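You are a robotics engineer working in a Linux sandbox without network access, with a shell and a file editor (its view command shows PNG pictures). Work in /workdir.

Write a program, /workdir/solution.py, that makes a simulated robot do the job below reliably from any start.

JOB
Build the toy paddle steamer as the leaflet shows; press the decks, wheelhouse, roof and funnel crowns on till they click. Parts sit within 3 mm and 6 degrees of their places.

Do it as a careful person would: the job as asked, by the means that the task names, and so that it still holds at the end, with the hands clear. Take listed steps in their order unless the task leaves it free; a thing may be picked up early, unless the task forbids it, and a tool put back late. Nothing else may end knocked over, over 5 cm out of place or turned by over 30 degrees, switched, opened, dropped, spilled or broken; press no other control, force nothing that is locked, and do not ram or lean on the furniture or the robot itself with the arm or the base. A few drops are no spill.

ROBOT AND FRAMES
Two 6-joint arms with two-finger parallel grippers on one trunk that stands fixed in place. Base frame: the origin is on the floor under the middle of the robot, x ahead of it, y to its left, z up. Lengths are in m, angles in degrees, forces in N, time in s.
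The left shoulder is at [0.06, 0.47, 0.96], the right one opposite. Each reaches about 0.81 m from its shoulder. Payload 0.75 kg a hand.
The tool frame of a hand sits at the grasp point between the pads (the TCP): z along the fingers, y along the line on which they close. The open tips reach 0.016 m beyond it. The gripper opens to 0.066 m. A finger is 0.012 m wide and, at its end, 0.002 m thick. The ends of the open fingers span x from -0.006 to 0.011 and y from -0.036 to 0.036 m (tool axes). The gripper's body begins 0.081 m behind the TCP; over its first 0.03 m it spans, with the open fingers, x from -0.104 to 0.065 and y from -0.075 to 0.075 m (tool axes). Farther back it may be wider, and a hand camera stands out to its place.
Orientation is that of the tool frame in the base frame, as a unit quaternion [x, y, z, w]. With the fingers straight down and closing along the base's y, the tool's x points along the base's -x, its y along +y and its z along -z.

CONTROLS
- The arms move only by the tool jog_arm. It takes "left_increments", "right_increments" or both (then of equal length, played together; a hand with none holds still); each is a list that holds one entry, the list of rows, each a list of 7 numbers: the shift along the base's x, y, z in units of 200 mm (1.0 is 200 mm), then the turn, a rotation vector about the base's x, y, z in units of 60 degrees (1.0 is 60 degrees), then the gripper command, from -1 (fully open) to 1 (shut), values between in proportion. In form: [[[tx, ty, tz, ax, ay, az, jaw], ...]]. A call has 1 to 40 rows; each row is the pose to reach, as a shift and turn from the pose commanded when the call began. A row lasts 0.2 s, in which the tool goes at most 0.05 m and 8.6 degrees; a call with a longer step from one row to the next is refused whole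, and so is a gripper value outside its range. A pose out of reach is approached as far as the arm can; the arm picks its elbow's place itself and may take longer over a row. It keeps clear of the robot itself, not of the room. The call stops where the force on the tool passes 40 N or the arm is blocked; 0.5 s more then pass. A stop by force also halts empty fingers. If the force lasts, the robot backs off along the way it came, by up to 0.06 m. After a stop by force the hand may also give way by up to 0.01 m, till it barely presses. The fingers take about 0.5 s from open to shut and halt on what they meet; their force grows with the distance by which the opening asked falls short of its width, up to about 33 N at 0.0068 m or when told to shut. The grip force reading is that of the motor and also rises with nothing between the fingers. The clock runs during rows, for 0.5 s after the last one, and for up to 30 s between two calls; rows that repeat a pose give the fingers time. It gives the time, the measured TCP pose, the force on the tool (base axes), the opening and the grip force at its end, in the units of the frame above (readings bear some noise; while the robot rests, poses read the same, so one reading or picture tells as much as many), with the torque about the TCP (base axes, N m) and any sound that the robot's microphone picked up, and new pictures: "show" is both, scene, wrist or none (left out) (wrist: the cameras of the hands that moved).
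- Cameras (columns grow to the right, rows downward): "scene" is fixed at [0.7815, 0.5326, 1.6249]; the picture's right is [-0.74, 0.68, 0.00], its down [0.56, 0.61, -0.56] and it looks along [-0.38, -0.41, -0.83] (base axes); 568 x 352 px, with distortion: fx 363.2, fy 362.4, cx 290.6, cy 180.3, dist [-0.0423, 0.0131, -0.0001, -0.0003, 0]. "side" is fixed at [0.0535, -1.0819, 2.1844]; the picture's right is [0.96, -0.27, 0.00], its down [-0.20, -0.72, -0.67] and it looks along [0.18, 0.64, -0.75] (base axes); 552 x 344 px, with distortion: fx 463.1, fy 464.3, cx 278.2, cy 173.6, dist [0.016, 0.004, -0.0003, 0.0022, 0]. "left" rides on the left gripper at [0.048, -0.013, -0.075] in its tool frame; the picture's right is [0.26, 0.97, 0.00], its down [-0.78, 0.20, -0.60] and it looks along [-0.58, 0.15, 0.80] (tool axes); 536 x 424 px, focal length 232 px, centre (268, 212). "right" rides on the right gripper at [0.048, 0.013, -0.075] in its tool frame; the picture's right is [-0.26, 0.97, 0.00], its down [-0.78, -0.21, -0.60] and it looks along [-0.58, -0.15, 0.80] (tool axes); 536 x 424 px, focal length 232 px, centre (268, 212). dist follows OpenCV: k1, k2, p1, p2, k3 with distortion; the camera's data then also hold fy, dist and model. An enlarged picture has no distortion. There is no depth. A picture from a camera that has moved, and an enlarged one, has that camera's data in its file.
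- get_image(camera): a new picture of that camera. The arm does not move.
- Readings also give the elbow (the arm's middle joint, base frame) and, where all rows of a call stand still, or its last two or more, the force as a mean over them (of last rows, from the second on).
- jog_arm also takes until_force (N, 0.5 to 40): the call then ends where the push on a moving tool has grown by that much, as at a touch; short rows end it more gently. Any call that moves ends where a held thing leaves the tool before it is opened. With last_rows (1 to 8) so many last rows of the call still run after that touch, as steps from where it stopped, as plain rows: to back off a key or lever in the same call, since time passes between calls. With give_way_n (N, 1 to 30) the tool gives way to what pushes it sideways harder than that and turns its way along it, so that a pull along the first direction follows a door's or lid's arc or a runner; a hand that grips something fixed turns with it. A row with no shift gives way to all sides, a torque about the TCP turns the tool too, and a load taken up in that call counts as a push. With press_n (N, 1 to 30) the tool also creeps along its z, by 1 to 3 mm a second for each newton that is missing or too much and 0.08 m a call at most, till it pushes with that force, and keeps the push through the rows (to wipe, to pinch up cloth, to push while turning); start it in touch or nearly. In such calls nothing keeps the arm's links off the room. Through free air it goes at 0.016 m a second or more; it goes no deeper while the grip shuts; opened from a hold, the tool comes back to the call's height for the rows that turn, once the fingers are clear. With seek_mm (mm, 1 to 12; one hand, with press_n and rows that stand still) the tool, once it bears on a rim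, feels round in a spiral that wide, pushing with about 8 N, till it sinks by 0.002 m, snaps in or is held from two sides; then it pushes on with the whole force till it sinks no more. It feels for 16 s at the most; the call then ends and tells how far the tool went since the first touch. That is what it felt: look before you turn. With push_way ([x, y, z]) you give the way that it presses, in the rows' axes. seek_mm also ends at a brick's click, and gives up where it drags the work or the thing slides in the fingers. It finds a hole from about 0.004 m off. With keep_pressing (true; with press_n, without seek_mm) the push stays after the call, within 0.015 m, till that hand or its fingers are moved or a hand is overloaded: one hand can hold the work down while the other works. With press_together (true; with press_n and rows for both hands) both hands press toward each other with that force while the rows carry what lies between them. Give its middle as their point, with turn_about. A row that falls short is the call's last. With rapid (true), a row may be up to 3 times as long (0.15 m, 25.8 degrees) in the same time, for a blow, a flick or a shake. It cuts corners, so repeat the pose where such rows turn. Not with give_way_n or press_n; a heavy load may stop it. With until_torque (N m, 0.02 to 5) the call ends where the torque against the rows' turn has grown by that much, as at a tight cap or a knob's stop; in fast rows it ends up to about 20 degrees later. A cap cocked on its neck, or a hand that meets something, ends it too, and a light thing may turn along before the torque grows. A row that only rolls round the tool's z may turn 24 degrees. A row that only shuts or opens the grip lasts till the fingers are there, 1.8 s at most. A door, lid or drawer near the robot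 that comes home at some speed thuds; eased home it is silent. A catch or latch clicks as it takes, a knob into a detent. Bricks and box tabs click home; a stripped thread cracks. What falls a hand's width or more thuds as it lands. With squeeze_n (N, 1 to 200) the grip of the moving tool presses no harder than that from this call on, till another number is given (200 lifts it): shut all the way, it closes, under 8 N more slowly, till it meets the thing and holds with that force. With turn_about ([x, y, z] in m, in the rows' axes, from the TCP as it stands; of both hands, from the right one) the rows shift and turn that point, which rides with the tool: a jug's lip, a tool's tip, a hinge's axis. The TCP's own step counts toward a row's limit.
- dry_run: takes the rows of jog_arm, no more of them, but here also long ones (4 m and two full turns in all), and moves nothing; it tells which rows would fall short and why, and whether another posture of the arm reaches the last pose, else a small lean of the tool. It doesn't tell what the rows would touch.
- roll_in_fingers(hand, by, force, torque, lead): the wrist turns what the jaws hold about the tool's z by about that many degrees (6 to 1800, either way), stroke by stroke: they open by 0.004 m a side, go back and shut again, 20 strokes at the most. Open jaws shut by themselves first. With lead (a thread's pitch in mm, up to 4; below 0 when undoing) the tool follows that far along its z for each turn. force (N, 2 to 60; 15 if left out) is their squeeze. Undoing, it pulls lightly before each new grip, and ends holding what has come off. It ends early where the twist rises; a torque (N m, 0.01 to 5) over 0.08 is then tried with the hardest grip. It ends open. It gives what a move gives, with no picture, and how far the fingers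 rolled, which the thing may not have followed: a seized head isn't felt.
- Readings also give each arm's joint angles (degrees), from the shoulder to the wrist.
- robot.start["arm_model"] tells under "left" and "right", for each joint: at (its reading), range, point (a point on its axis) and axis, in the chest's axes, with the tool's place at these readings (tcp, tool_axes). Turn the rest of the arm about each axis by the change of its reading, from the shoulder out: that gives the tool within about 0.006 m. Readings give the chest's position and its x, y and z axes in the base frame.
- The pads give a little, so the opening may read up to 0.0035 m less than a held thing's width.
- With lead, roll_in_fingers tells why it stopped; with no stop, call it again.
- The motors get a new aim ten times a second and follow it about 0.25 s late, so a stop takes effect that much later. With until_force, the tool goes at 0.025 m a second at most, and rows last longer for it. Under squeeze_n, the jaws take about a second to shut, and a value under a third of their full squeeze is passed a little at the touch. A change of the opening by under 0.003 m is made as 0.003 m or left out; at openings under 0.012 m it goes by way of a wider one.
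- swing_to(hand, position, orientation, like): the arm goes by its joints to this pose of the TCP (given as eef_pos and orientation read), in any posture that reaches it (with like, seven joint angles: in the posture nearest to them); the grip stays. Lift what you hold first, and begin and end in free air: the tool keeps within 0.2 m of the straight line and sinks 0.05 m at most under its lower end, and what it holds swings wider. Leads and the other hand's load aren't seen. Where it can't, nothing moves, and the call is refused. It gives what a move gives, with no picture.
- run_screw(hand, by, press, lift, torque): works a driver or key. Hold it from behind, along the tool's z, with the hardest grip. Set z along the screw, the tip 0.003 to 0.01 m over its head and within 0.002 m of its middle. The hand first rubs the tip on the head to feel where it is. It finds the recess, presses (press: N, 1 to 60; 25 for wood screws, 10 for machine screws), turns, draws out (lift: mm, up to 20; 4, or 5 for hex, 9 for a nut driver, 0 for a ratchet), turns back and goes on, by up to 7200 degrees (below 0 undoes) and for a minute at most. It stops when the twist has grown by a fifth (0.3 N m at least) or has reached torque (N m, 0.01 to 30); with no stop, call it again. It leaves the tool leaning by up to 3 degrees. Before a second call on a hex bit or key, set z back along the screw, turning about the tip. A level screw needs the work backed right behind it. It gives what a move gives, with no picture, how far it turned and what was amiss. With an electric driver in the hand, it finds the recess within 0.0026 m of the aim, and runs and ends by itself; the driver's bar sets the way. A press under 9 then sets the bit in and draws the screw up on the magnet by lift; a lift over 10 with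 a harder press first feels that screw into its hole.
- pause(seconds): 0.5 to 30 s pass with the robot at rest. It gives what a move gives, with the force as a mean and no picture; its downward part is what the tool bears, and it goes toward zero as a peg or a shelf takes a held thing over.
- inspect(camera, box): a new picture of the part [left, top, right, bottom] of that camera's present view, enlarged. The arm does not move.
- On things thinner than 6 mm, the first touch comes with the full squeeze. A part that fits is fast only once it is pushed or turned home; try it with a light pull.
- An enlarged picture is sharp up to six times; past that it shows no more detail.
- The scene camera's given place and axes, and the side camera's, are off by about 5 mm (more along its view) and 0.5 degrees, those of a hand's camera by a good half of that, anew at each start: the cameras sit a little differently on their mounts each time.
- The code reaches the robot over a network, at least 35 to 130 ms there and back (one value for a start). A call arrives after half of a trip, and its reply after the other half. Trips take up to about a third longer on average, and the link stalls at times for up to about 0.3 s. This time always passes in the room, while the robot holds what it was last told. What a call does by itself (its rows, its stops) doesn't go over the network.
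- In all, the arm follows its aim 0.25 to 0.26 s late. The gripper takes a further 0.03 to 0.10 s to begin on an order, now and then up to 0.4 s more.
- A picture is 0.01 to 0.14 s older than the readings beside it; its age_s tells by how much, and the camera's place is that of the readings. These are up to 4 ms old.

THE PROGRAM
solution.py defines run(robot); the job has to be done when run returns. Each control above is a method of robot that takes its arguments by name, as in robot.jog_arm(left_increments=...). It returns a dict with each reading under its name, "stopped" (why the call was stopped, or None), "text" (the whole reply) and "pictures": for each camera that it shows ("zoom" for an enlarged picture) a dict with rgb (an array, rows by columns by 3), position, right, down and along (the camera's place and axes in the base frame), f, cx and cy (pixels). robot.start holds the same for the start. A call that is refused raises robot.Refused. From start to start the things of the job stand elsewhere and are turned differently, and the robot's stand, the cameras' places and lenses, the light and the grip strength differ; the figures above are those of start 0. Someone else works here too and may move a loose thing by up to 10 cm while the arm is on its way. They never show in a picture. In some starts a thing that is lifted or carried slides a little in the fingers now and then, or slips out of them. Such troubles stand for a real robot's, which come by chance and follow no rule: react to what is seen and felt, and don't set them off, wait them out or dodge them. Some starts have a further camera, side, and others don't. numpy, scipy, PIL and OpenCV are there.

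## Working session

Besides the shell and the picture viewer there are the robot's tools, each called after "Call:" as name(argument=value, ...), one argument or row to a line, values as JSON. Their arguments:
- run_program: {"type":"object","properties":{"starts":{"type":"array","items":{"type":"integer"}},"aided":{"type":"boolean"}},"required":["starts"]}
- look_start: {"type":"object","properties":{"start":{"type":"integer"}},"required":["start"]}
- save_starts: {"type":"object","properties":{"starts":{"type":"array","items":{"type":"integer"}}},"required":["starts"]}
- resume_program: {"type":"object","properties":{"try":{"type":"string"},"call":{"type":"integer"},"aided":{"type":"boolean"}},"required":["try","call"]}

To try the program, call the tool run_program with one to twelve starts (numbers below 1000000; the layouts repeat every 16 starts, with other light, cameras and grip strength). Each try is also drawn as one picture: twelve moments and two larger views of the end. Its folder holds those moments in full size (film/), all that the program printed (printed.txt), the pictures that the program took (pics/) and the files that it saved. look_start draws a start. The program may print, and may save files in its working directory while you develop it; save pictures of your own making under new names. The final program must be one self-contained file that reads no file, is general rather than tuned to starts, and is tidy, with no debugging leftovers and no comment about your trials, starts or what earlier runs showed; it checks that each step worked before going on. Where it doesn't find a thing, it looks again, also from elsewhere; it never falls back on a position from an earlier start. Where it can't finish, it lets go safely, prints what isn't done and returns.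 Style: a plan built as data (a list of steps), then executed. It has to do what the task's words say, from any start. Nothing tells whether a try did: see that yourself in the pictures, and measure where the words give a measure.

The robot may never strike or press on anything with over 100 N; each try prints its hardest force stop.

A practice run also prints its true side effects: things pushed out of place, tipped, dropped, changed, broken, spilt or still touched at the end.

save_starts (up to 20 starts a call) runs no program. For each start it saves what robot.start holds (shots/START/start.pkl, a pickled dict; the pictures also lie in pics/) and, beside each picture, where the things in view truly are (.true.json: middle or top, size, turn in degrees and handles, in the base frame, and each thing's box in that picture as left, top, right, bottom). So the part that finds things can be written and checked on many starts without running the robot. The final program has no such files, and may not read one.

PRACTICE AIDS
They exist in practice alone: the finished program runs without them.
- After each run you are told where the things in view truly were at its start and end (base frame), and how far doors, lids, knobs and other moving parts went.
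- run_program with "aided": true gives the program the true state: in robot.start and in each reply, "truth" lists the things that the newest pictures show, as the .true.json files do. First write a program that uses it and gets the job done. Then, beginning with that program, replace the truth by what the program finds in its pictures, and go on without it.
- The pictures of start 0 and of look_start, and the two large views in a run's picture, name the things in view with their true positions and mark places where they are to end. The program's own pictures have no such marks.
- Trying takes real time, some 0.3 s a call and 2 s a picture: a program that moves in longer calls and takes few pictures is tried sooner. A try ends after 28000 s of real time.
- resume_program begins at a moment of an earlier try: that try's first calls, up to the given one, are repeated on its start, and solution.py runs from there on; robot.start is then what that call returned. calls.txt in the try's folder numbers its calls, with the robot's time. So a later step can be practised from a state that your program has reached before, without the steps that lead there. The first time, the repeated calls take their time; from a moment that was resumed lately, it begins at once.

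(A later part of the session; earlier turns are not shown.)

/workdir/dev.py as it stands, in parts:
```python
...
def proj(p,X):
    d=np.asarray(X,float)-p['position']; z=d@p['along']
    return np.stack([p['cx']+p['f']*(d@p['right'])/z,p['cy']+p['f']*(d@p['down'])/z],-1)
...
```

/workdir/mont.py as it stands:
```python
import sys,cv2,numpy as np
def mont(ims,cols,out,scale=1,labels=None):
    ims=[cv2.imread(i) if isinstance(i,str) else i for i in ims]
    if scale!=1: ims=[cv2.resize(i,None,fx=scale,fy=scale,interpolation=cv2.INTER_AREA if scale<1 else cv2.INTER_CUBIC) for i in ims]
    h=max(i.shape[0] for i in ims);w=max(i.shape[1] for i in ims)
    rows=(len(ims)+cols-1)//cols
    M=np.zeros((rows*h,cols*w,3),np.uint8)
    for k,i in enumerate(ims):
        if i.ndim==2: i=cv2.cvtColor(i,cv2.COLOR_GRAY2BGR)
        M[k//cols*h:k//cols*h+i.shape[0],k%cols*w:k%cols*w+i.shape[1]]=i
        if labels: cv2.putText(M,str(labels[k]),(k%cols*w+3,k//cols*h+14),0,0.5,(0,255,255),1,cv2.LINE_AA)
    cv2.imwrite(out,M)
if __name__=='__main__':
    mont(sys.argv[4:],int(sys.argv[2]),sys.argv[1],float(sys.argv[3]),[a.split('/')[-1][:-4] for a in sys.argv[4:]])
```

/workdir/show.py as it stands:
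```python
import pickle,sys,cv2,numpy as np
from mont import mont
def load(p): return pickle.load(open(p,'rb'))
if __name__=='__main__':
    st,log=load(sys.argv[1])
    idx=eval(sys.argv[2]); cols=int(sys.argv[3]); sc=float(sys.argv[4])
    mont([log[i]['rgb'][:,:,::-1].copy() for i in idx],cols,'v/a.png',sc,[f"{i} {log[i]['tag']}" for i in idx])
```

View /workdir/v/a.png

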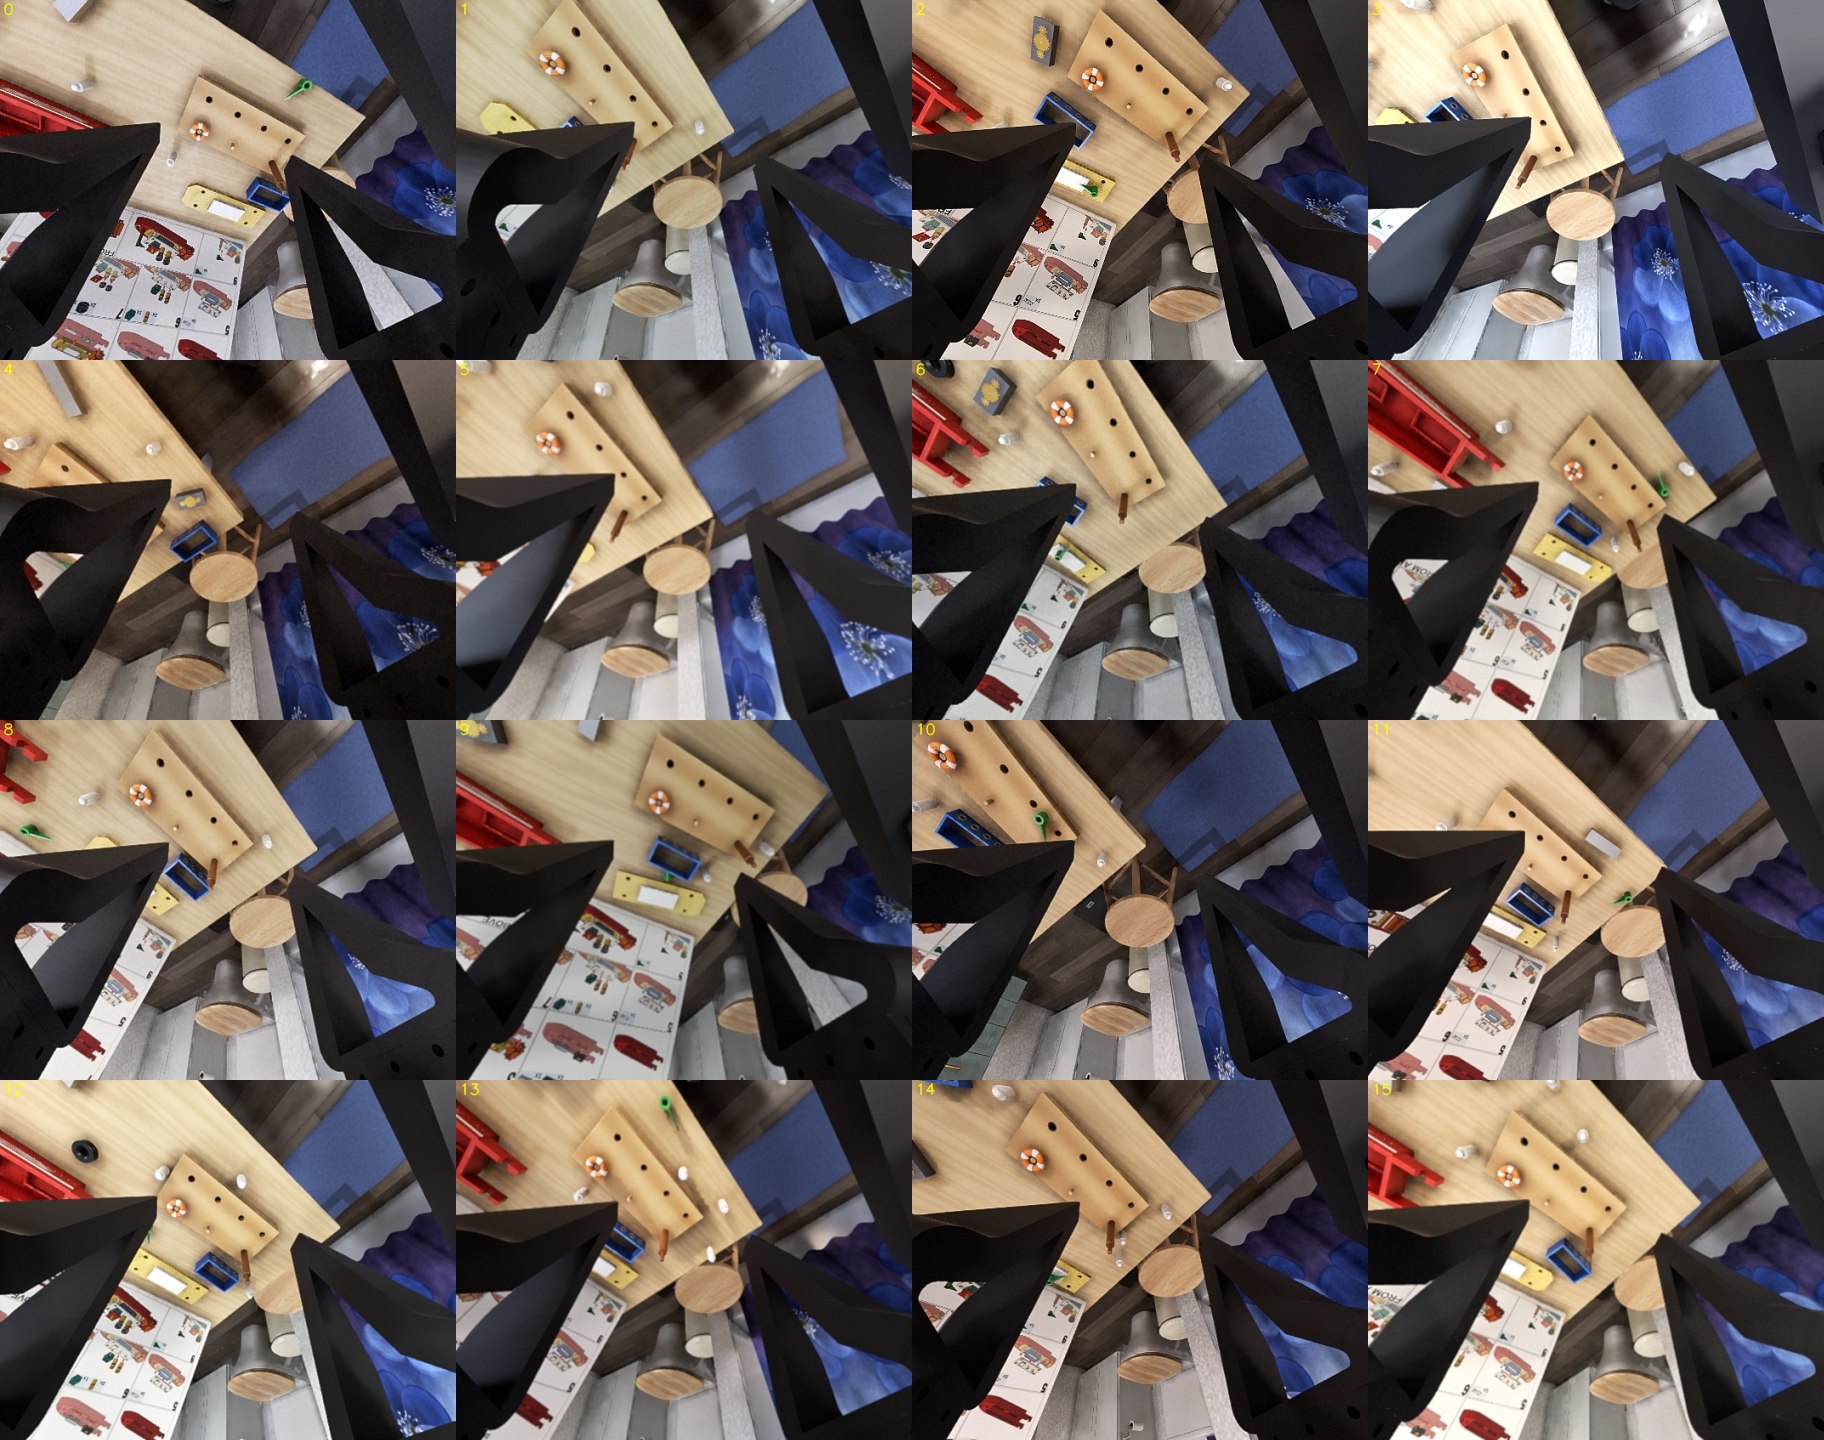

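View /workdir/v/b.png

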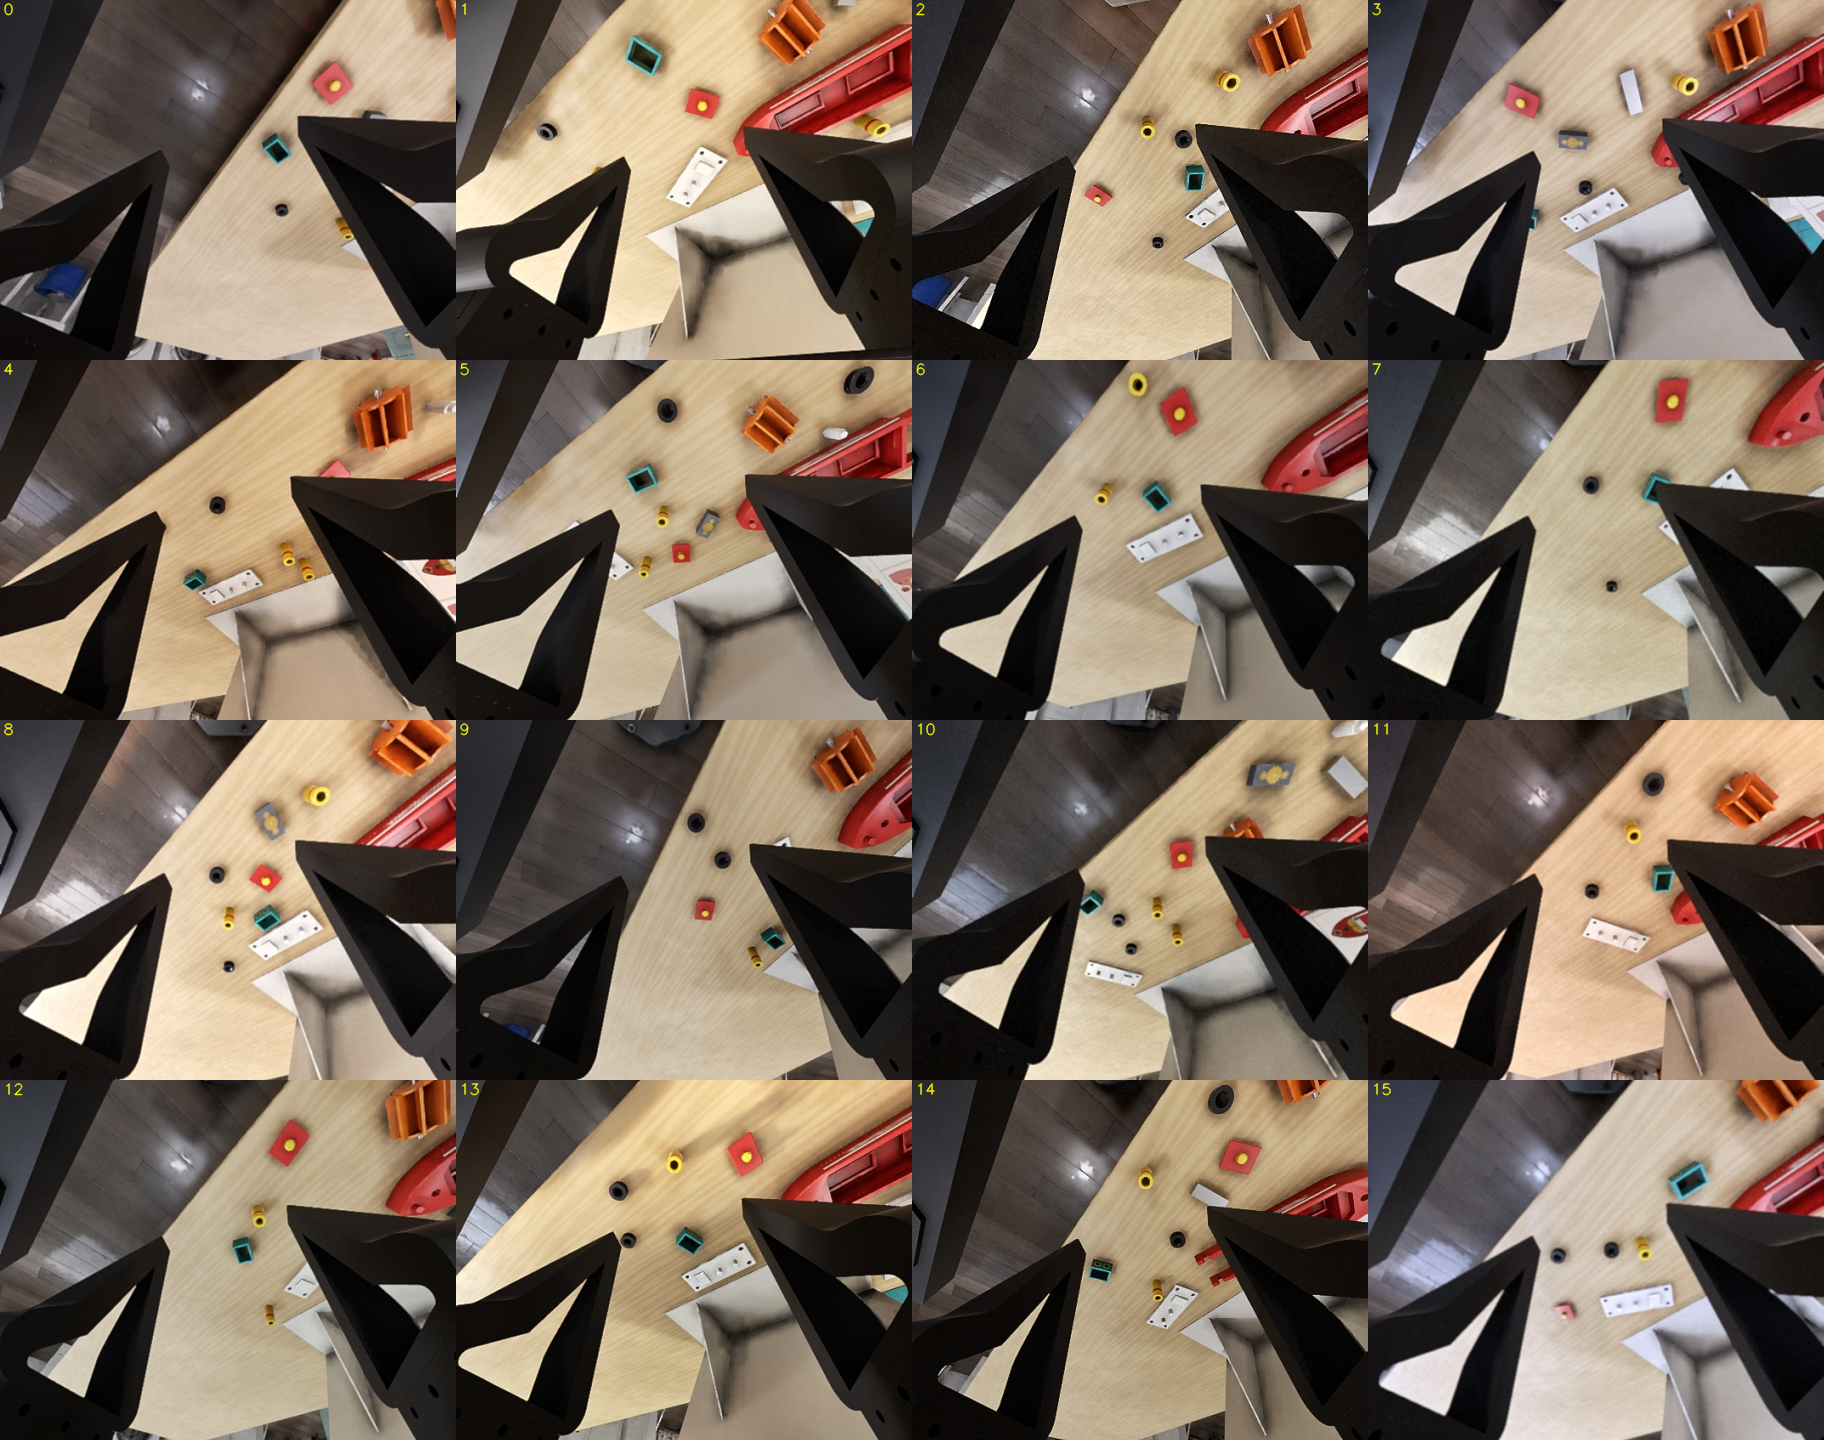

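```bash
mkdir -p /workdir/src && cd /workdir && cat > src/a_geom.py <<'EOF'
import itertools
import math
from dataclasses import dataclass, field

import cv2
import numpy as np
from scipy.spatial import ConvexHull

MM = 0.001
DEG = math.pi / 180
X, Y, Z = np.eye(3)


# ---------------------------------------------------------------- rigid motions

def turn(vector):
    """The rotation matrix of a rotation vector (radians)."""
    return cv2.Rodrigues(np.asarray(vector, float))[0]


def turn_vector(rotation):
    return cv2.Rodrigues(np.ascontiguousarray(rotation))[0].ravel()


def frame(position=(0, 0, 0), rotation=np.eye(3)):
    pose = np.eye(4)
    pose[:3, :3] = rotation
    pose[:3, 3] = position
    return pose


def at(x=0, y=0, z=0, yaw=0):
    """A level pose, given in millimetres and degrees."""
    return frame(np.array([x, y, z]) * MM, turn(Z * yaw * DEG))


def inverse(pose):
    return frame(-pose[:3, 3] @ pose[:3, :3], pose[:3, :3].T)


def carry(pose, points):
    return points @ pose[:3, :3].T + pose[:3, 3]


def shifted(pose, shift):
    return frame(pose[:3, 3] + shift, pose[:3, :3])


def nudged(pose, twist):
    """The pose shifted by twist[:3] and turned about its own origin by twist[3:]."""
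    return frame(pose[:3, 3] + twist[:3], turn(twist[3:]) @ pose[:3, :3])


def twist_between(start, end):
    return np.r_[end[:3, 3] - start[:3, 3], turn_vector(end[:3, :3] @ start[:3, :3].T)]


def lever(offset):
    """The matrix that restates a twist at a point lying `offset` away."""
    matrix = np.eye(6)
    matrix[:3, 3:] = np.cross(offset, np.eye(3))
    return matrix


def in_axes(rotation):
    """The matrix that rotates both halves of a twist."""
    return np.kron(np.eye(2), rotation)


def spread(x, y, z, roll, pitch, yaw):
    """The covariance of a twist with these deviations (millimetres and degrees)."""
    return np.diag((np.array([x, y, z, roll, pitch, yaw]) * np.repeat([MM, DEG], 3)) ** 2)


def length(vectors):
    return np.sqrt(np.sum(np.square(vectors), axis=-1))


def unit(vectors):
    return vectors / np.maximum(length(vectors), 1e-12)[..., None]


def angle_between(a, b):
    return math.acos(np.clip(unit(a) @ unit(b), -1, 1))
EOF
cat > src/b_solids.py <<'EOF'
from a_geom import *


# ---------------------------------------------------------------- solids

class Loft:
    """A convex body through a stack of outlines with equally many corners (mm)."""

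    def __init__(self, outlines):
        self.outlines = np.array(outlines, float) * MM
        self.corners = self.outlines.reshape(-1, 3)
        planes = ConvexHull(self.corners).equations
        planes = planes[np.unique(planes.round(4), axis=0, return_index=True)[1]]
        self.normals, self.offsets = planes[:, :3], planes[:, 3]
        self.middle = (self.corners.min(0) + self.corners.max(0)) / 2
        self.radius = length(self.corners - self.middle).max()

    def segments(self, eye):
        """The lines that can show as edges from `eye`, as pairs of end points."""
        rims = np.stack([self.outlines, np.roll(self.outlines, -1, 1)], 2)
        return np.concatenate([rims.reshape(-1, 2, 3), self.uprights(eye).reshape(-1, 2, 3)])

    def uprights(self, eye):
        return np.stack([self.outlines[:-1], self.outlines[1:]], 2)

    def distance(self, points):
        """A lower bound of each point's distance from the body; negative inside it."""
        return (points @ self.normals.T + self.offsets).max(1)

    def cross(self, eye, rays):
        """Where the rays enter and leave the body, and through which faces."""
        slope = rays @ self.normals.T + 1e-12
        reach = -(self.normals @ eye + self.offsets) / slope
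        entries = np.where(slope < 0, reach, -np.inf)
        exits = np.where(slope > 0, reach, np.inf)
        face_in, face_out, rows = entries.argmax(1), exits.argmin(1), np.arange(len(rays))
        return entries[rows, face_in], exits[rows, face_out], face_in, face_out


class Lathe(Loft):
    """A convex body turned about an upright axis, from a profile of (radius, height)."""

    def __init__(self, profile, x=0, y=0):
        angles = np.arange(24) * math.tau / 24
        circle = np.stack([np.cos(angles), np.sin(angles), 0 * angles], 1) * 1.007
        super().__init__([circle * r + (x, y, z) for r, z in profile])
        self.profile = np.array(profile, float) * MM
        self.axis = np.array([x, y]) * MM

    def uprights(self, eye):
        pairs = np.stack([self.profile[:-1], self.profile[1:]], 1)
        r, z = pairs[..., 0], pairs[..., 1]
        away = eye[:2] - self.axis
        at_eye = r[:, 0] + (r[:, 1] - r[:, 0]) * (eye[2] - z[:, 0]) / (z[:, 1] - z[:, 0])
        half = np.arccos(np.clip(at_eye / (length(away) + 1e-9), -1, 1))
        angle = (math.atan2(away[1], away[0]) + np.stack([half, -half]))[..., None]
        return np.stack([self.axis[0] + r * np.cos(angle), self.axis[1] + r * np.sin(angle),
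                         z + 0 * angle], -1)


def prism(polygon, bottom, top):
    return Loft([[(x, y, z) for x, y in polygon] for z in (bottom, top)])


def block(size_x, size_y, bottom, top, x=0, y=0, bevel=0):
    """A box about (x, y) whose top edges may be bevelled."""
    levels = [(0, bottom), (0, top - bevel), (bevel, top)] if bevel else [(0, bottom), (0, top)]
    return Loft([[(x + i * (size_x / 2 - cut), y + j * (size_y / 2 - cut), z)
                  for i, j in ((1, 1), (-1, 1), (-1, -1), (1, -1))] for cut, z in levels])


def peg(radius, bottom, top, x=0, y=0, bevel=0):
    """A cylinder about (x, y) whose top edge may be bevelled."""
    tip = [(radius, top - bevel), (radius - bevel, top)] if bevel else [(radius, top)]
    return Lathe([(radius, bottom)] + tip, x, y)


def bore(radius, bottom, top, x=0, y=0, sink=1):
    """The two bodies that make up a hole with a countersunk mouth."""
    return [peg(radius, bottom - 0.01, top - sink + 0.01, x, y),
            Lathe([(radius, top - sink), (radius + sink, top + 0.01)], x, y)]


def plate(polygon, near, far):
    """A polygon in (x, z), drawn out along y."""
    return Loft([[(x, y, z) for x, z in polygon] for y in (near, far)])


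def mirrored(half):
    """The polygon that has this half and its mirror image about the x axis."""
    return list(half) + [(x, -y) for x, y in reversed(half)]


@dataclass
class Solid:
    colour: str
    body: Loft
    holes: list = field(default_factory=list)
    exact: bool = True      # whether its edges are known well enough to measure by

    def hit(self, eye, rays):
        """How far along each ray the solid is met (inf if not), and its normal there."""
        depth, end, face, _ = self.body.cross(eye, rays)
        normal = self.body.normals[face]
        voids = []
        for hole in self.holes:
            near = np.flatnonzero(passing(eye, rays, hole.middle, hole.radius) & (depth < end))
            if len(near):
                voids.append((hole, near, *hole.cross(eye, rays[near])))
        for hole, near, start, stop, _, face in voids + voids[-2::-1]:
            inside = (start <= depth[near]) & (depth[near] < stop)
            depth[near[inside]] = stop[inside]
            normal[near[inside]] = -hole.normals[face[inside]]
        return np.where((depth < end) & (depth > 0), depth, np.inf), normal


def passing(eye, rays, middle, radius):
    """Which unit rays from `eye` pass through a ball."""
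    offset = middle - eye
    return offset @ offset - np.maximum(rays @ offset, 0) ** 2 < radius ** 2


def dotted(segments, spacing):
    """Points spread along segments: the segment of each, and how far along it lies."""
    counts = np.ceil(length(segments[:, 1] - segments[:, 0]) / spacing - 0.05).astype(int)
    which = np.repeat(np.arange(len(segments)), counts)
    return which, (np.arange(len(which)) - (np.cumsum(counts) - counts)[which] + 0.5) / counts[which]


class Shape:
    """A rigid thing made of solids."""

    def __init__(self, *solids):
        self.solids = solids
        corners = np.concatenate([solid.body.corners for solid in solids])
        self.corners = corners[ConvexHull(corners).vertices]
        self.middle = (corners.min(0) + corners.max(0)) / 2
        self.radius = length(corners - self.middle).max()

    def segments(self, eye):
        return np.concatenate([loft.segments(eye) for solid in self.solids if solid.exact
                               for loft in [solid.body] + solid.holes])


def cast(placed, rays):
    """Trace unit rays from the origin to (shape, pose) pairs.

    Gives each ray's depth, the index of the pair met (or -1), its colour and its normal.
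    """
    depth, owner = np.full(len(rays), np.inf), np.full(len(rays), -1)
    colour, normal = np.full(len(rays), 'table', 'U8'), np.zeros_like(rays)
    for index, (shape, pose) in enumerate(placed):
        near = np.flatnonzero(passing(np.zeros(3), rays, carry(pose, shape.middle), shape.radius))
        eye, local = -pose[:3, 3] @ pose[:3, :3], rays[near] @ pose[:3, :3]
        for solid in shape.solids if len(near) else ():
            some = np.flatnonzero(passing(eye, local, solid.body.middle, solid.body.radius))
            if len(some):
                reach, facing = solid.hit(eye, local[some])
                first = reach < depth[near[some]]
                rows = near[some[first]]
                depth[rows], owner[rows], colour[rows] = reach[first], index, solid.colour
                normal[rows] = facing[first] @ pose[:3, :3].T
    return depth, owner, colour, normal
EOF
python3 - <<'EOF'
import sys; sys.path.insert(0,'/workdir')
from show import *
from dev import *
for s in range(16):
    st,log=load(f'runs/01{6+s//8}_start{s}/log.pkl')
    for p in (log[0],log[24]):
        h=p['hand'];R=Rot.from_quat(p['read'][h+'_orientation']).as_matrix()
        print(s,h,p['f'],p['cx'],p['cy'],p['rgb'].shape,((p['position']-p['read'][h+'_eef_pos'])@R*1000).round(1),(p['along']@R).round(3),(p['right']@R).round(3))
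print({k:v for k,v in log[1].items() if k not in('rgb','truth','cmd','read')}, {k:v for k,v in log[1]['read'].items() if k!='truth'})
EOF
```

```text
0 left 231.5 268.0 212.0 (424, 536, 3) [ 47.  -12.2 -74. ] [-0.577  0.152  0.802] [0.255 0.967 0.001]
0 right 231.5 268.0 212.0 (424, 536, 3) [ 47.3  13.4 -73.4] [-0.578 -0.153  0.802] [-0.258  0.966 -0.001]
1 left 231.5 268.0 212.0 (424, 536, 3) [ 46.8 -12.5 -73.7] [-0.574  0.154  0.804] [ 0.256  0.967 -0.002]
1 right 231.5 268.0 212.0 (424, 536, 3) [ 47.   13.8 -73.1] [-0.576 -0.152  0.803] [-0.254  0.967  0.001]
2 left 231.5 268.0 212.0 (424, 536, 3) [ 47.  -12.5 -73.7] [-0.578  0.154  0.802] [0.258 0.966 0.   ]
2 right 231.5 268.0 212.0 (424, 536, 3) [ 47.1  13.7 -73.4] [-0.576 -0.153  0.803] [-0.254  0.967  0.001]
3 left 231.5 268.0 212.0 (424, 536, 3) [ 47.  -12.5 -73.7] [-0.577  0.153  0.802] [ 0.255  0.967 -0.   ]
3 right 231.5 268.0 212.0 (424, 536, 3) [ 47.4  14.  -73.4] [-0.577 -0.154  0.802] [-0.255  0.967  0.002]
4 left 231.5 268.0 212.0 (424, 536, 3) [ 46.7 -12.5 -74. ] [-0.575  0.152  0.804] [ 0.255  0.967 -0.   ]
4 right 231.5 268.0 212.0 (424, 536, 3) [ 47.4  13.7 -73.4] [-0.577 -0.152  0.803] [-0.255  0.967 -0.001]
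5 left 231.5 268.0 212.0 (424, 536, 3) [ 46.9 -12.5 -73.8] [-0.576  0.151  0.804] [0.255 0.967 0.001]
5 right 231.5 268.0 212.0 (424, 536, 3) [ 47.1  13.7 -73.3] [-0.576 -0.152  0.803] [-0.257  0.966 -0.002]
6 left 231.5 268.0 212.0 (424, 536, 3) [ 47.  -12.4 -73.9] [-0.576  0.153  0.803] [ 0.256  0.967 -0.   ]
6 right 231.5 268.0 212.0 (424, 536, 3) [ 47.3  13.6 -73.4] [-0.577 -0.153  0.802] [-0.256  0.967  0.001]
7 left 231.5 268.0 212.0 (424, 536, 3) [ 47.  -12.6 -74. ] [-0.575  0.153  0.804] [0.257 0.967 0.   ]
7 right 231.5 268.0 212.0 (424, 536, 3) [ 47.3  13.6 -73.3] [-0.575 -0.151  0.804] [-0.254  0.967  0.   ]
8 left 231.5 268.0 212.0 (424, 536, 3) [ 47.1 -12.  -73.9] [-0.577  0.153  0.802] [0.256 0.967 0.   ]
8 right 231.5 268.0 212.0 (424, 536, 3) [ 47.1  14.  -73.5] [-0.579 -0.153  0.801] [-0.256  0.967 -0.001]
9 left 231.5 268.0 212.0 (424, 536, 3) [ 46.7 -12.5 -73.5] [-0.577  0.153  0.802] [ 0.254  0.967 -0.001]
9 right 231.5 268.0 212.0 (424, 536, 3) [ 47.3  13.6 -73.4] [-0.577 -0.153  0.802] [-0.258  0.966 -0.002]
10 left 231.5 268.0 212.0 (424, 536, 3) [ 47.3 -12.6 -74. ] [-0.577  0.153  0.802] [0.257 0.966 0.001]
10 right 231.5 268.0 212.0 (424, 536, 3) [ 47.4  13.6 -73.6] [-0.576 -0.151  0.803] [-0.256  0.967 -0.001]
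11 left 231.5 268.0 212.0 (424, 536, 3) [ 46.7 -12.6 -73.3] [-0.577  0.152  0.803] [0.255 0.967 0.001]
11 right 231.5 268.0 212.0 (424, 536, 3) [ 47.3  13.6 -73.4] [-0.577 -0.152  0.803] [-0.255  0.967 -0.   ]
12 left 231.5 268.0 212.0 (424, 536, 3) [ 47.  -12.1 -73.9] [-0.578  0.151  0.802] [0.256 0.967 0.002]
12 right 231.5 268.0 212.0 (424, 536, 3) [ 47.1  13.7 -73. ] [-0.578 -0.153  0.802] [-0.255  0.967  0.001]
13 left 231.5 268.0 212.0 (424, 536, 3) [ 46.8 -12.5 -73.8] [-0.576  0.155  0.803] [ 0.257  0.966 -0.002]
13 right 231.5 268.0 212.0 (424, 536, 3) [ 47.3  13.4 -73.4] [-0.577 -0.151  0.803] [-0.255  0.967 -0.001]
14 left 231.5 268.0 212.0 (424, 536, 3) [ 46.8 -12.1 -73.7] [-0.578  0.151  0.802] [0.255 0.967 0.002]
14 right 231.5 268.0 212.0 (424, 536, 3) [ 47.3  13.6 -73.5] [-0.578 -0.151  0.802] [-0.254  0.967 -0.001]
15 left 231.5 268.0 212.0 (424, 536, 3) [ 46.9 -12.3 -73.8] [-0.576  0.151  0.804] [0.255 0.967 0.002]
15 right 231.5 268.0 212.0 (424, 536, 3) [ 47.3  13.5 -73.4] [-0.576 -0.154  0.803] [-0.257  0.966  0.001]
{'position': array([0.2837, 0.0848, 1.0521]), 'right': array([0.0839, 0.9965, 0.0048]), 'down': array([ 0.8028, -0.0704,  0.5922]), 'along': array([ 0.5904, -0.0458, -0.8059]), 'f': 463.0, 'cx': 496.0, 'cy': 424.0, 'age_s': 0.035, 'hand': 'left', 'tag': 's', 'box': [20, 0, 288, 212]} {'stopped': None, 't': 3.3, 'left_eef_pos': [0.3318, 0.0812, 0.9781], 'left_orientation': [0.17, 0.985, 0.003, -0.002], 'left_contact_force': [0.3, -0.2, 0.9], 'left_moment': [0.03, 0.04, 0.06], 'left_opening': 0.066, 'left_grasp_force': 0.0, 'left_joint angles': [55.1, 24.3, 0.0, 71.7, 0.0, 84.5, 35.4], 'left_elbow': [0.1621, 0.3239, 1.2091], 'right_eef_pos': [0.2992, -0.3986, 0.9957], 'right_orientation': [-0.003, 1.0, -0.004, -0.009], 'right_contact_force':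 [2.3, 1.8, 0.6], 'right_moment': [-0.03, -0.01, -0.04], 'right_opening': 0.066, 'right_grasp_force': 0.0, 'right_joint angles': [16.8, -18.5, 0.0, 121.6, -0.1, 78.0, 16.5], 'right_elbow': [0.023, -0.481, 1.2631], "left joints allow a turn about the tool's z of": [210.0, -140.0], 'chest position': [-0.0002, 0.0, 0.96], 'chest axes': [[1.0, 0.0, 0.0], [0.0, 1.0, 0.0], [0.0, 0.0, 1.0]]}
```

```bash
cd /workdir && python3 -c "
from show import *
st,log=load('runs/015_start4/log.pkl')
for i,p in enumerate(log): print(i,p['hand'][0],p['tag'],p['box'],p['read']['left_opening'],p['read']['right_opening'],end=' | ')
ims=[p['rgb'][:,:,::-1].copy() for p in log]
mont(ims,6,'v/a.png',0.6,list(range(len(ims))))
"
```

```text
0 r f None 0.0659 0.0659 | 1 r f [134, 80, 402, 292] 0.0659 0.0659 | 2 r f None 0.0659 0.0529 | 3 r f [134, 80, 402, 292] 0.0659 0.0529 | 4 r f None 0.0659 0.04 | 5 r f [134, 80, 402, 292] 0.0659 0.04 | 6 r f None 0.0659 0.0259 | 7 r f [134, 80, 402, 292] 0.0659 0.0259 | 8 r f None 0.0659 0.013 | 9 r f [134, 80, 402, 292] 0.0659 0.013 | 10 r f None 0.0659 0.0 | 11 r f [134, 80, 402, 292] 0.0659 0.0 | 12 r g None 0.0659 0.0659 | 13 r g [134, 60, 402, 272] 0.0659 0.0659 | 14 r g None 0.0331 0.0659 | 15 r g [134, 60, 402, 272] 0.0331 0.0659 | 16 r g None 0.0331 0.0659 | 17 r g [134, 60, 402, 272] 0.0331 0.0659 | 18 r g None 0.0659 0.0659 | 19 r g [134, 60, 402, 272] 0.0659 0.0659 | 20 r g None 0.0 0.0659 | 21 r g [134, 60, 402, 272] 0.0 0.0659 | 22 r g None 0.0659 0.0659 | 23 r g [134, 60, 402, 272] 0.0659 0.0659 | 24 l s None 0.0 0.0 | 25 l s [0, 0, 268, 212] 0.0 0.0 | 26 l s [268, 0, 536, 212] 0.0 0.0 | 27 l s None 0.0 0.0 | 28 l s [0, 0, 268, 212] 0.0 0.0 | 29 l s [268, 0, 536, 212] 0.0 0.0 | 30 l s None 0.0 0.0 | 31 l s [0, 0, 268, 212] 0.0 0.0 | 32 l s [268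, 0, 536, 212] 0.0 0.0 | 33 l s None 0.0 0.0 | 34 l s [0, 0, 268, 212] 0.0 0.0 | 35 l s [268, 0, 536, 212] 0.0 0.0 | 36 l s None 0.0 0.0 | 37 l s [0, 0, 268, 212] 0.0 0.0 | 38 l s [268, 0, 536, 212] 0.0 0.0 | 39 l s None 0.0 0.0 | 40 l s [0, 0, 268, 212] 0.0 0.0 | 41 l s [268, 0, 536, 212] 0.0 0.0 | 42 r s None 0.0 0.0 | 43 r s [0, 0, 268, 212] 0.0 0.0 | 44 r s [268, 0, 536, 212] 0.0 0.0 | 45 r s None 0.0 0.0 | 46 r s [0, 0, 268, 212] 0.0 0.0 | 47 r s [268, 0, 536, 212] 0.0 0.0 | 48 r s None 0.0 0.0 | 49 r s [0, 0, 268, 212] 0.0 0.0 | 50 r s [268, 0, 536, 212] 0.0 0.0 | 51 r s None 0.0 0.0 | 52 r s [0, 0, 268, 212] 0.0 0.0 | 53 r s [268, 0, 536, 212] 0.0 0.0 | 54 r s None 0.0 0.0 | 55 r s [0, 0, 268, 212] 0.0 0.0 | 56 r s [268, 0, 536, 212] 0.0 0.0 | 57 r s None 0.0 0.0 | 58 r s [0, 0, 268, 212] 0.0 0.0 | 59 r s [268, 0, 536, 212] 0.0 0.0 | 
```

View /workdir/v/a.png

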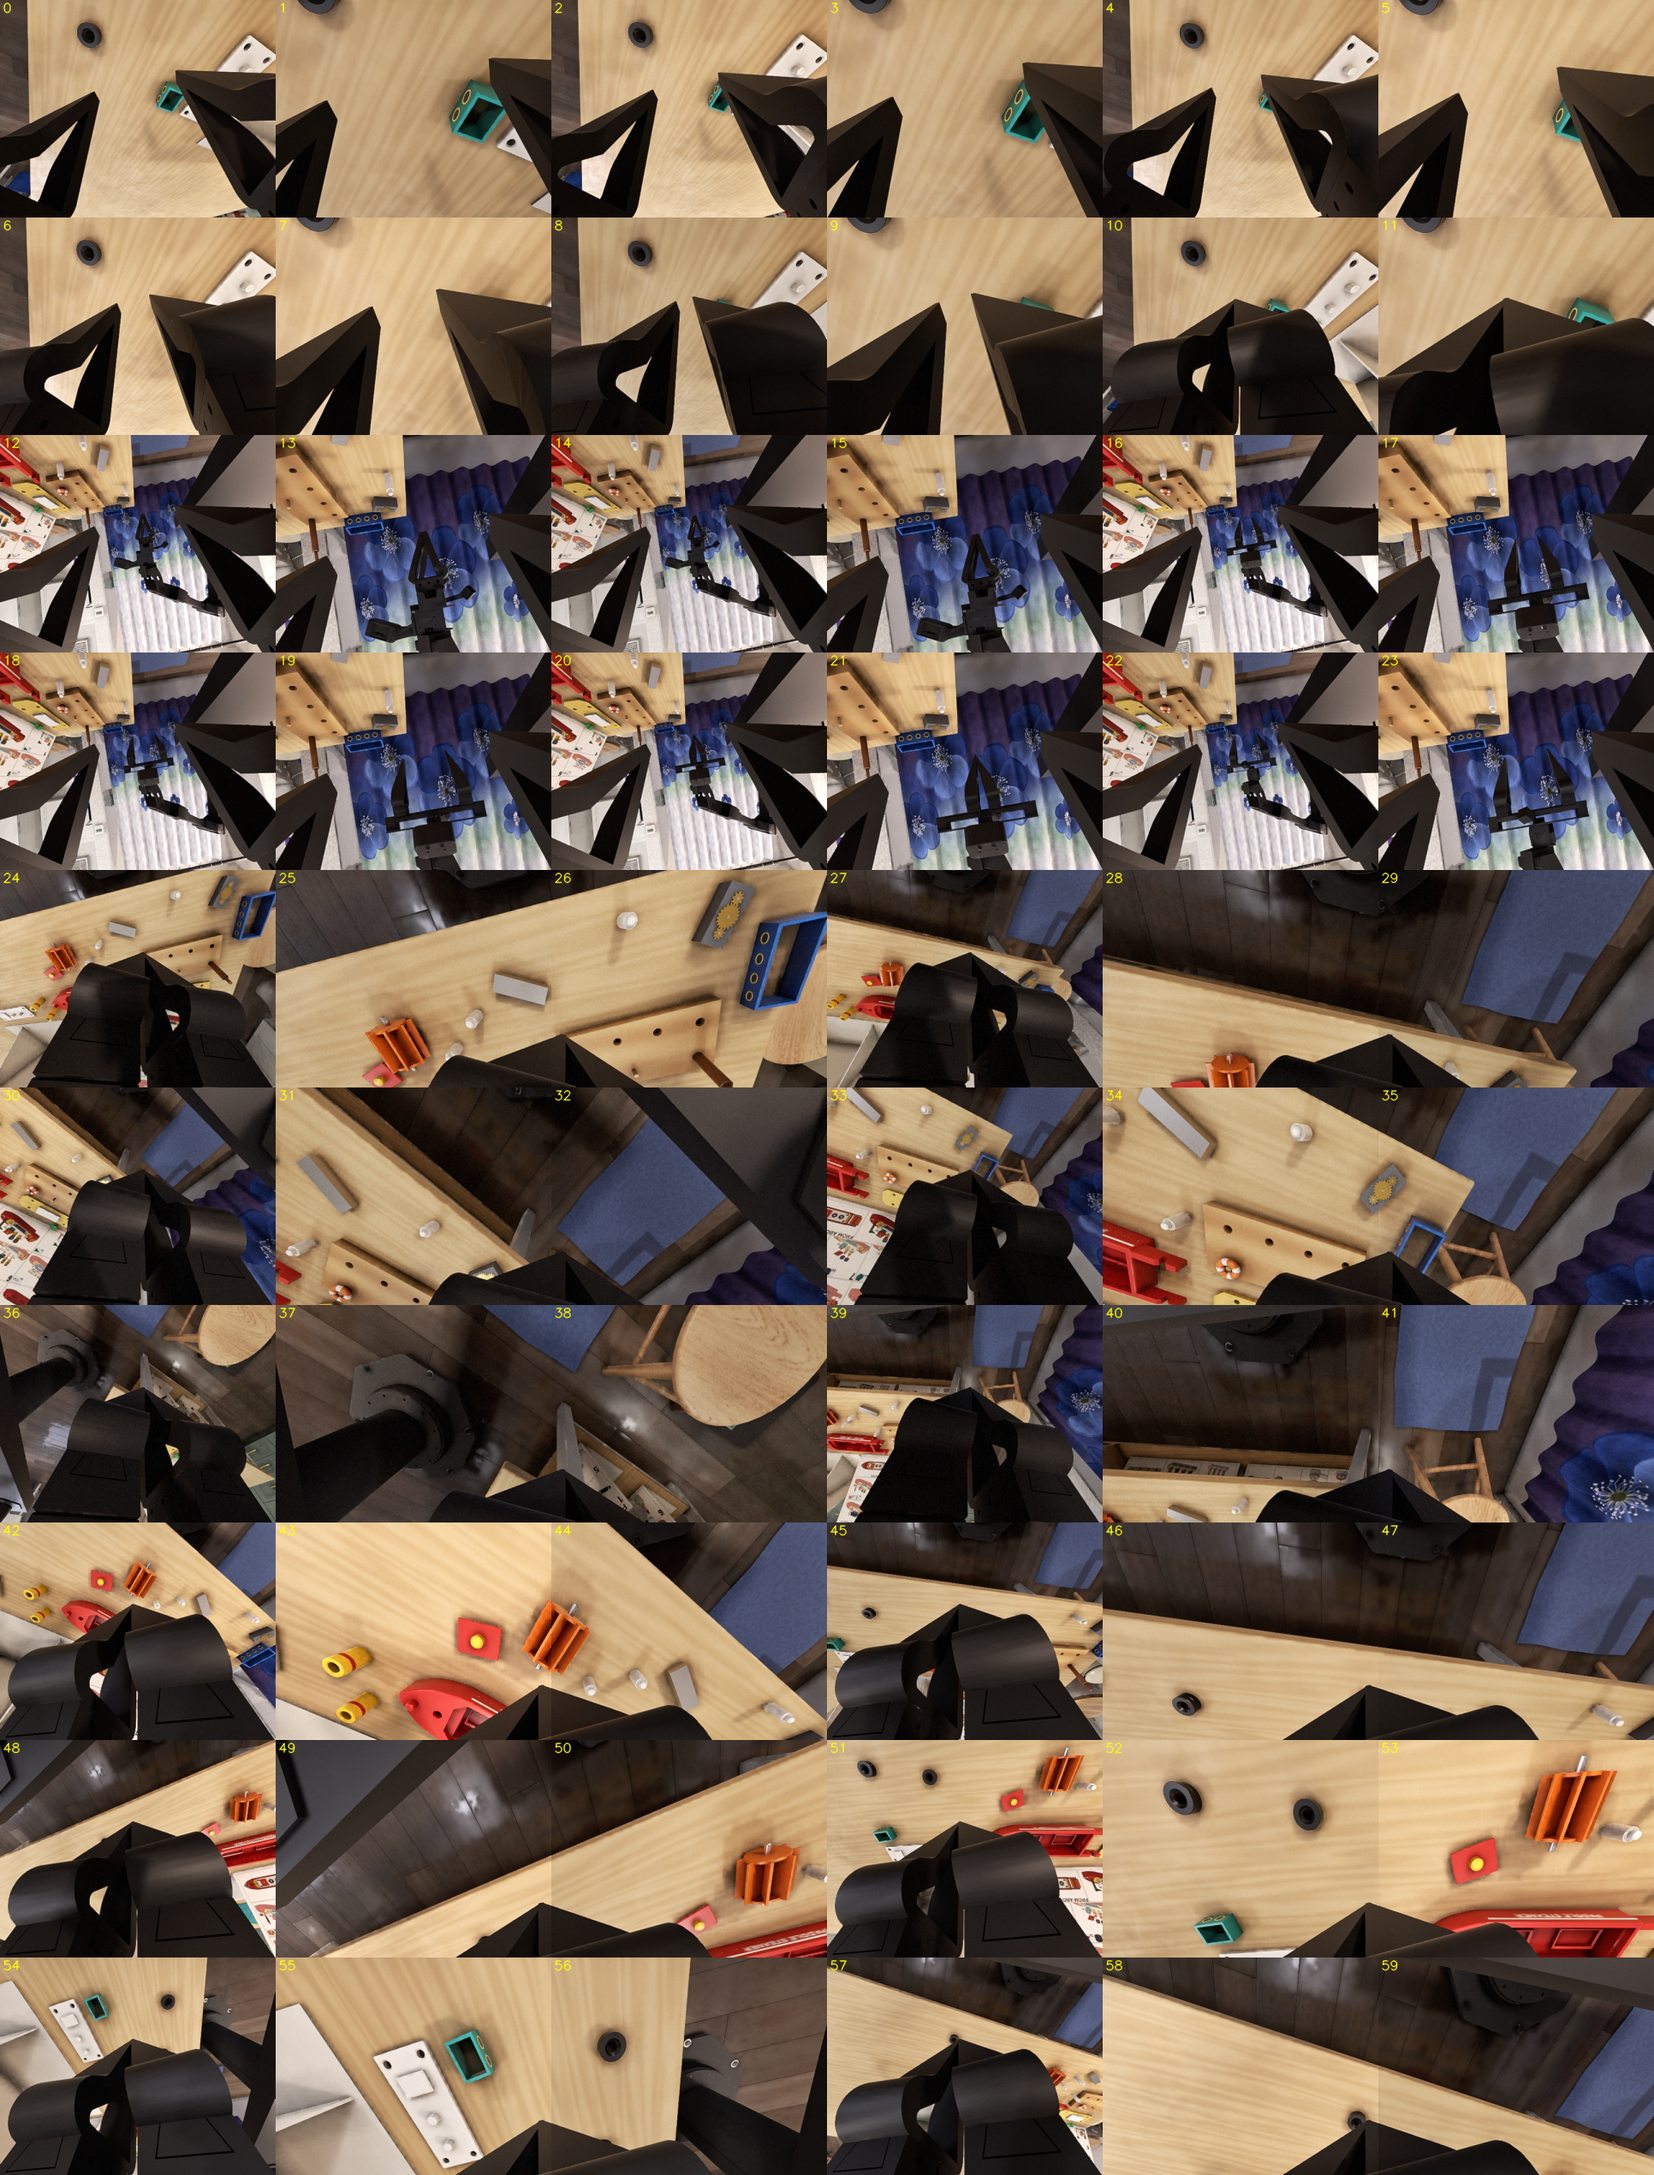

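```bash
cd /workdir && python3 - <<'EOF'
from show import *
from dev import *
st,log=load('runs/015_start4/log.pkl')
def face(p,h,side,s=7):
    R=Rot.from_quat(p['read'][h+'_orientation']).as_matrix(); t=np.array(p['read'][h+'_eef_pos']); o=p['read'][h+'_opening']
    xs=np.arange(80*s)/s-40; zs=np.arange(110*s)/s-85
    Xg,Zg=np.meshgrid(xs,zs); P=np.stack([Xg/1000,0*Xg+side*o/2,Zg/1000],-1)@R.T+t
    uv=proj(p,P).astype(np.float32)-.5
    im=cv2.remap((255*(p['rgb'][:,:,::-1]/255.)**0.45).astype(np.uint8),uv[...,0],uv[...,1],cv2.INTER_CUBIC);o=im.copy()
    for x in range(-40,41,10): cv2.line(o,((x+40)*s,0),((x+40)*s,110*s),(255,255,0) if x else (0,0,255),1)
    for z in range(-80,26,10): cv2.line(o,(0,(z+85)*s),(80*s,(z+85)*s),(255,255,0) if z else (0,0,255),1)
    return cv2.addWeighted(im,.7,o,.3,0)
def side(p,ax,s=3):
    h='left';R=Rot.from_quat(p['read'][h+'_orientation']).as_matrix(); t=np.array(p['read'][h+'_eef_pos'])
    xs=np.arange(240*s)/s-130; zs=np.arange(250*s)/s-220
    Xg,Zg=np.meshgrid(xs,zs); P=np.stack([Xg*(ax==0),Xg*(ax==1),Zg],-1)/1000@R.T+t
    uv=proj(p,P).astype(np.float32)-.5
    im=cv2.remap((255*(p['rgb'][:,:,::-1]/255.)**0.45).astype(np.uint8),uv[...,0],uv[...,1],cv2.INTER_CUBIC);o=im.copy()
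    for x in range(-120,111,20): cv2.line(o,((x+130)*s,0),((x+130)*s,250*s),(255,255,0) if x else (0,0,255),1)
    for z in range(-220,26,20): cv2.line(o,(0,(z+220)*s),(240*s,(z+220)*s),(255,255,0) if z else (0,0,255),1)
    return cv2.addWeighted(im,.7,o,.3,0)
im=np.hstack([face(log[0],'right',-1)[:750],side(log[15],0),side(log[21],1)[:,120:-60]]);cv2.imwrite('v/a.png',im)
EOF
```

```text
(no output)
```

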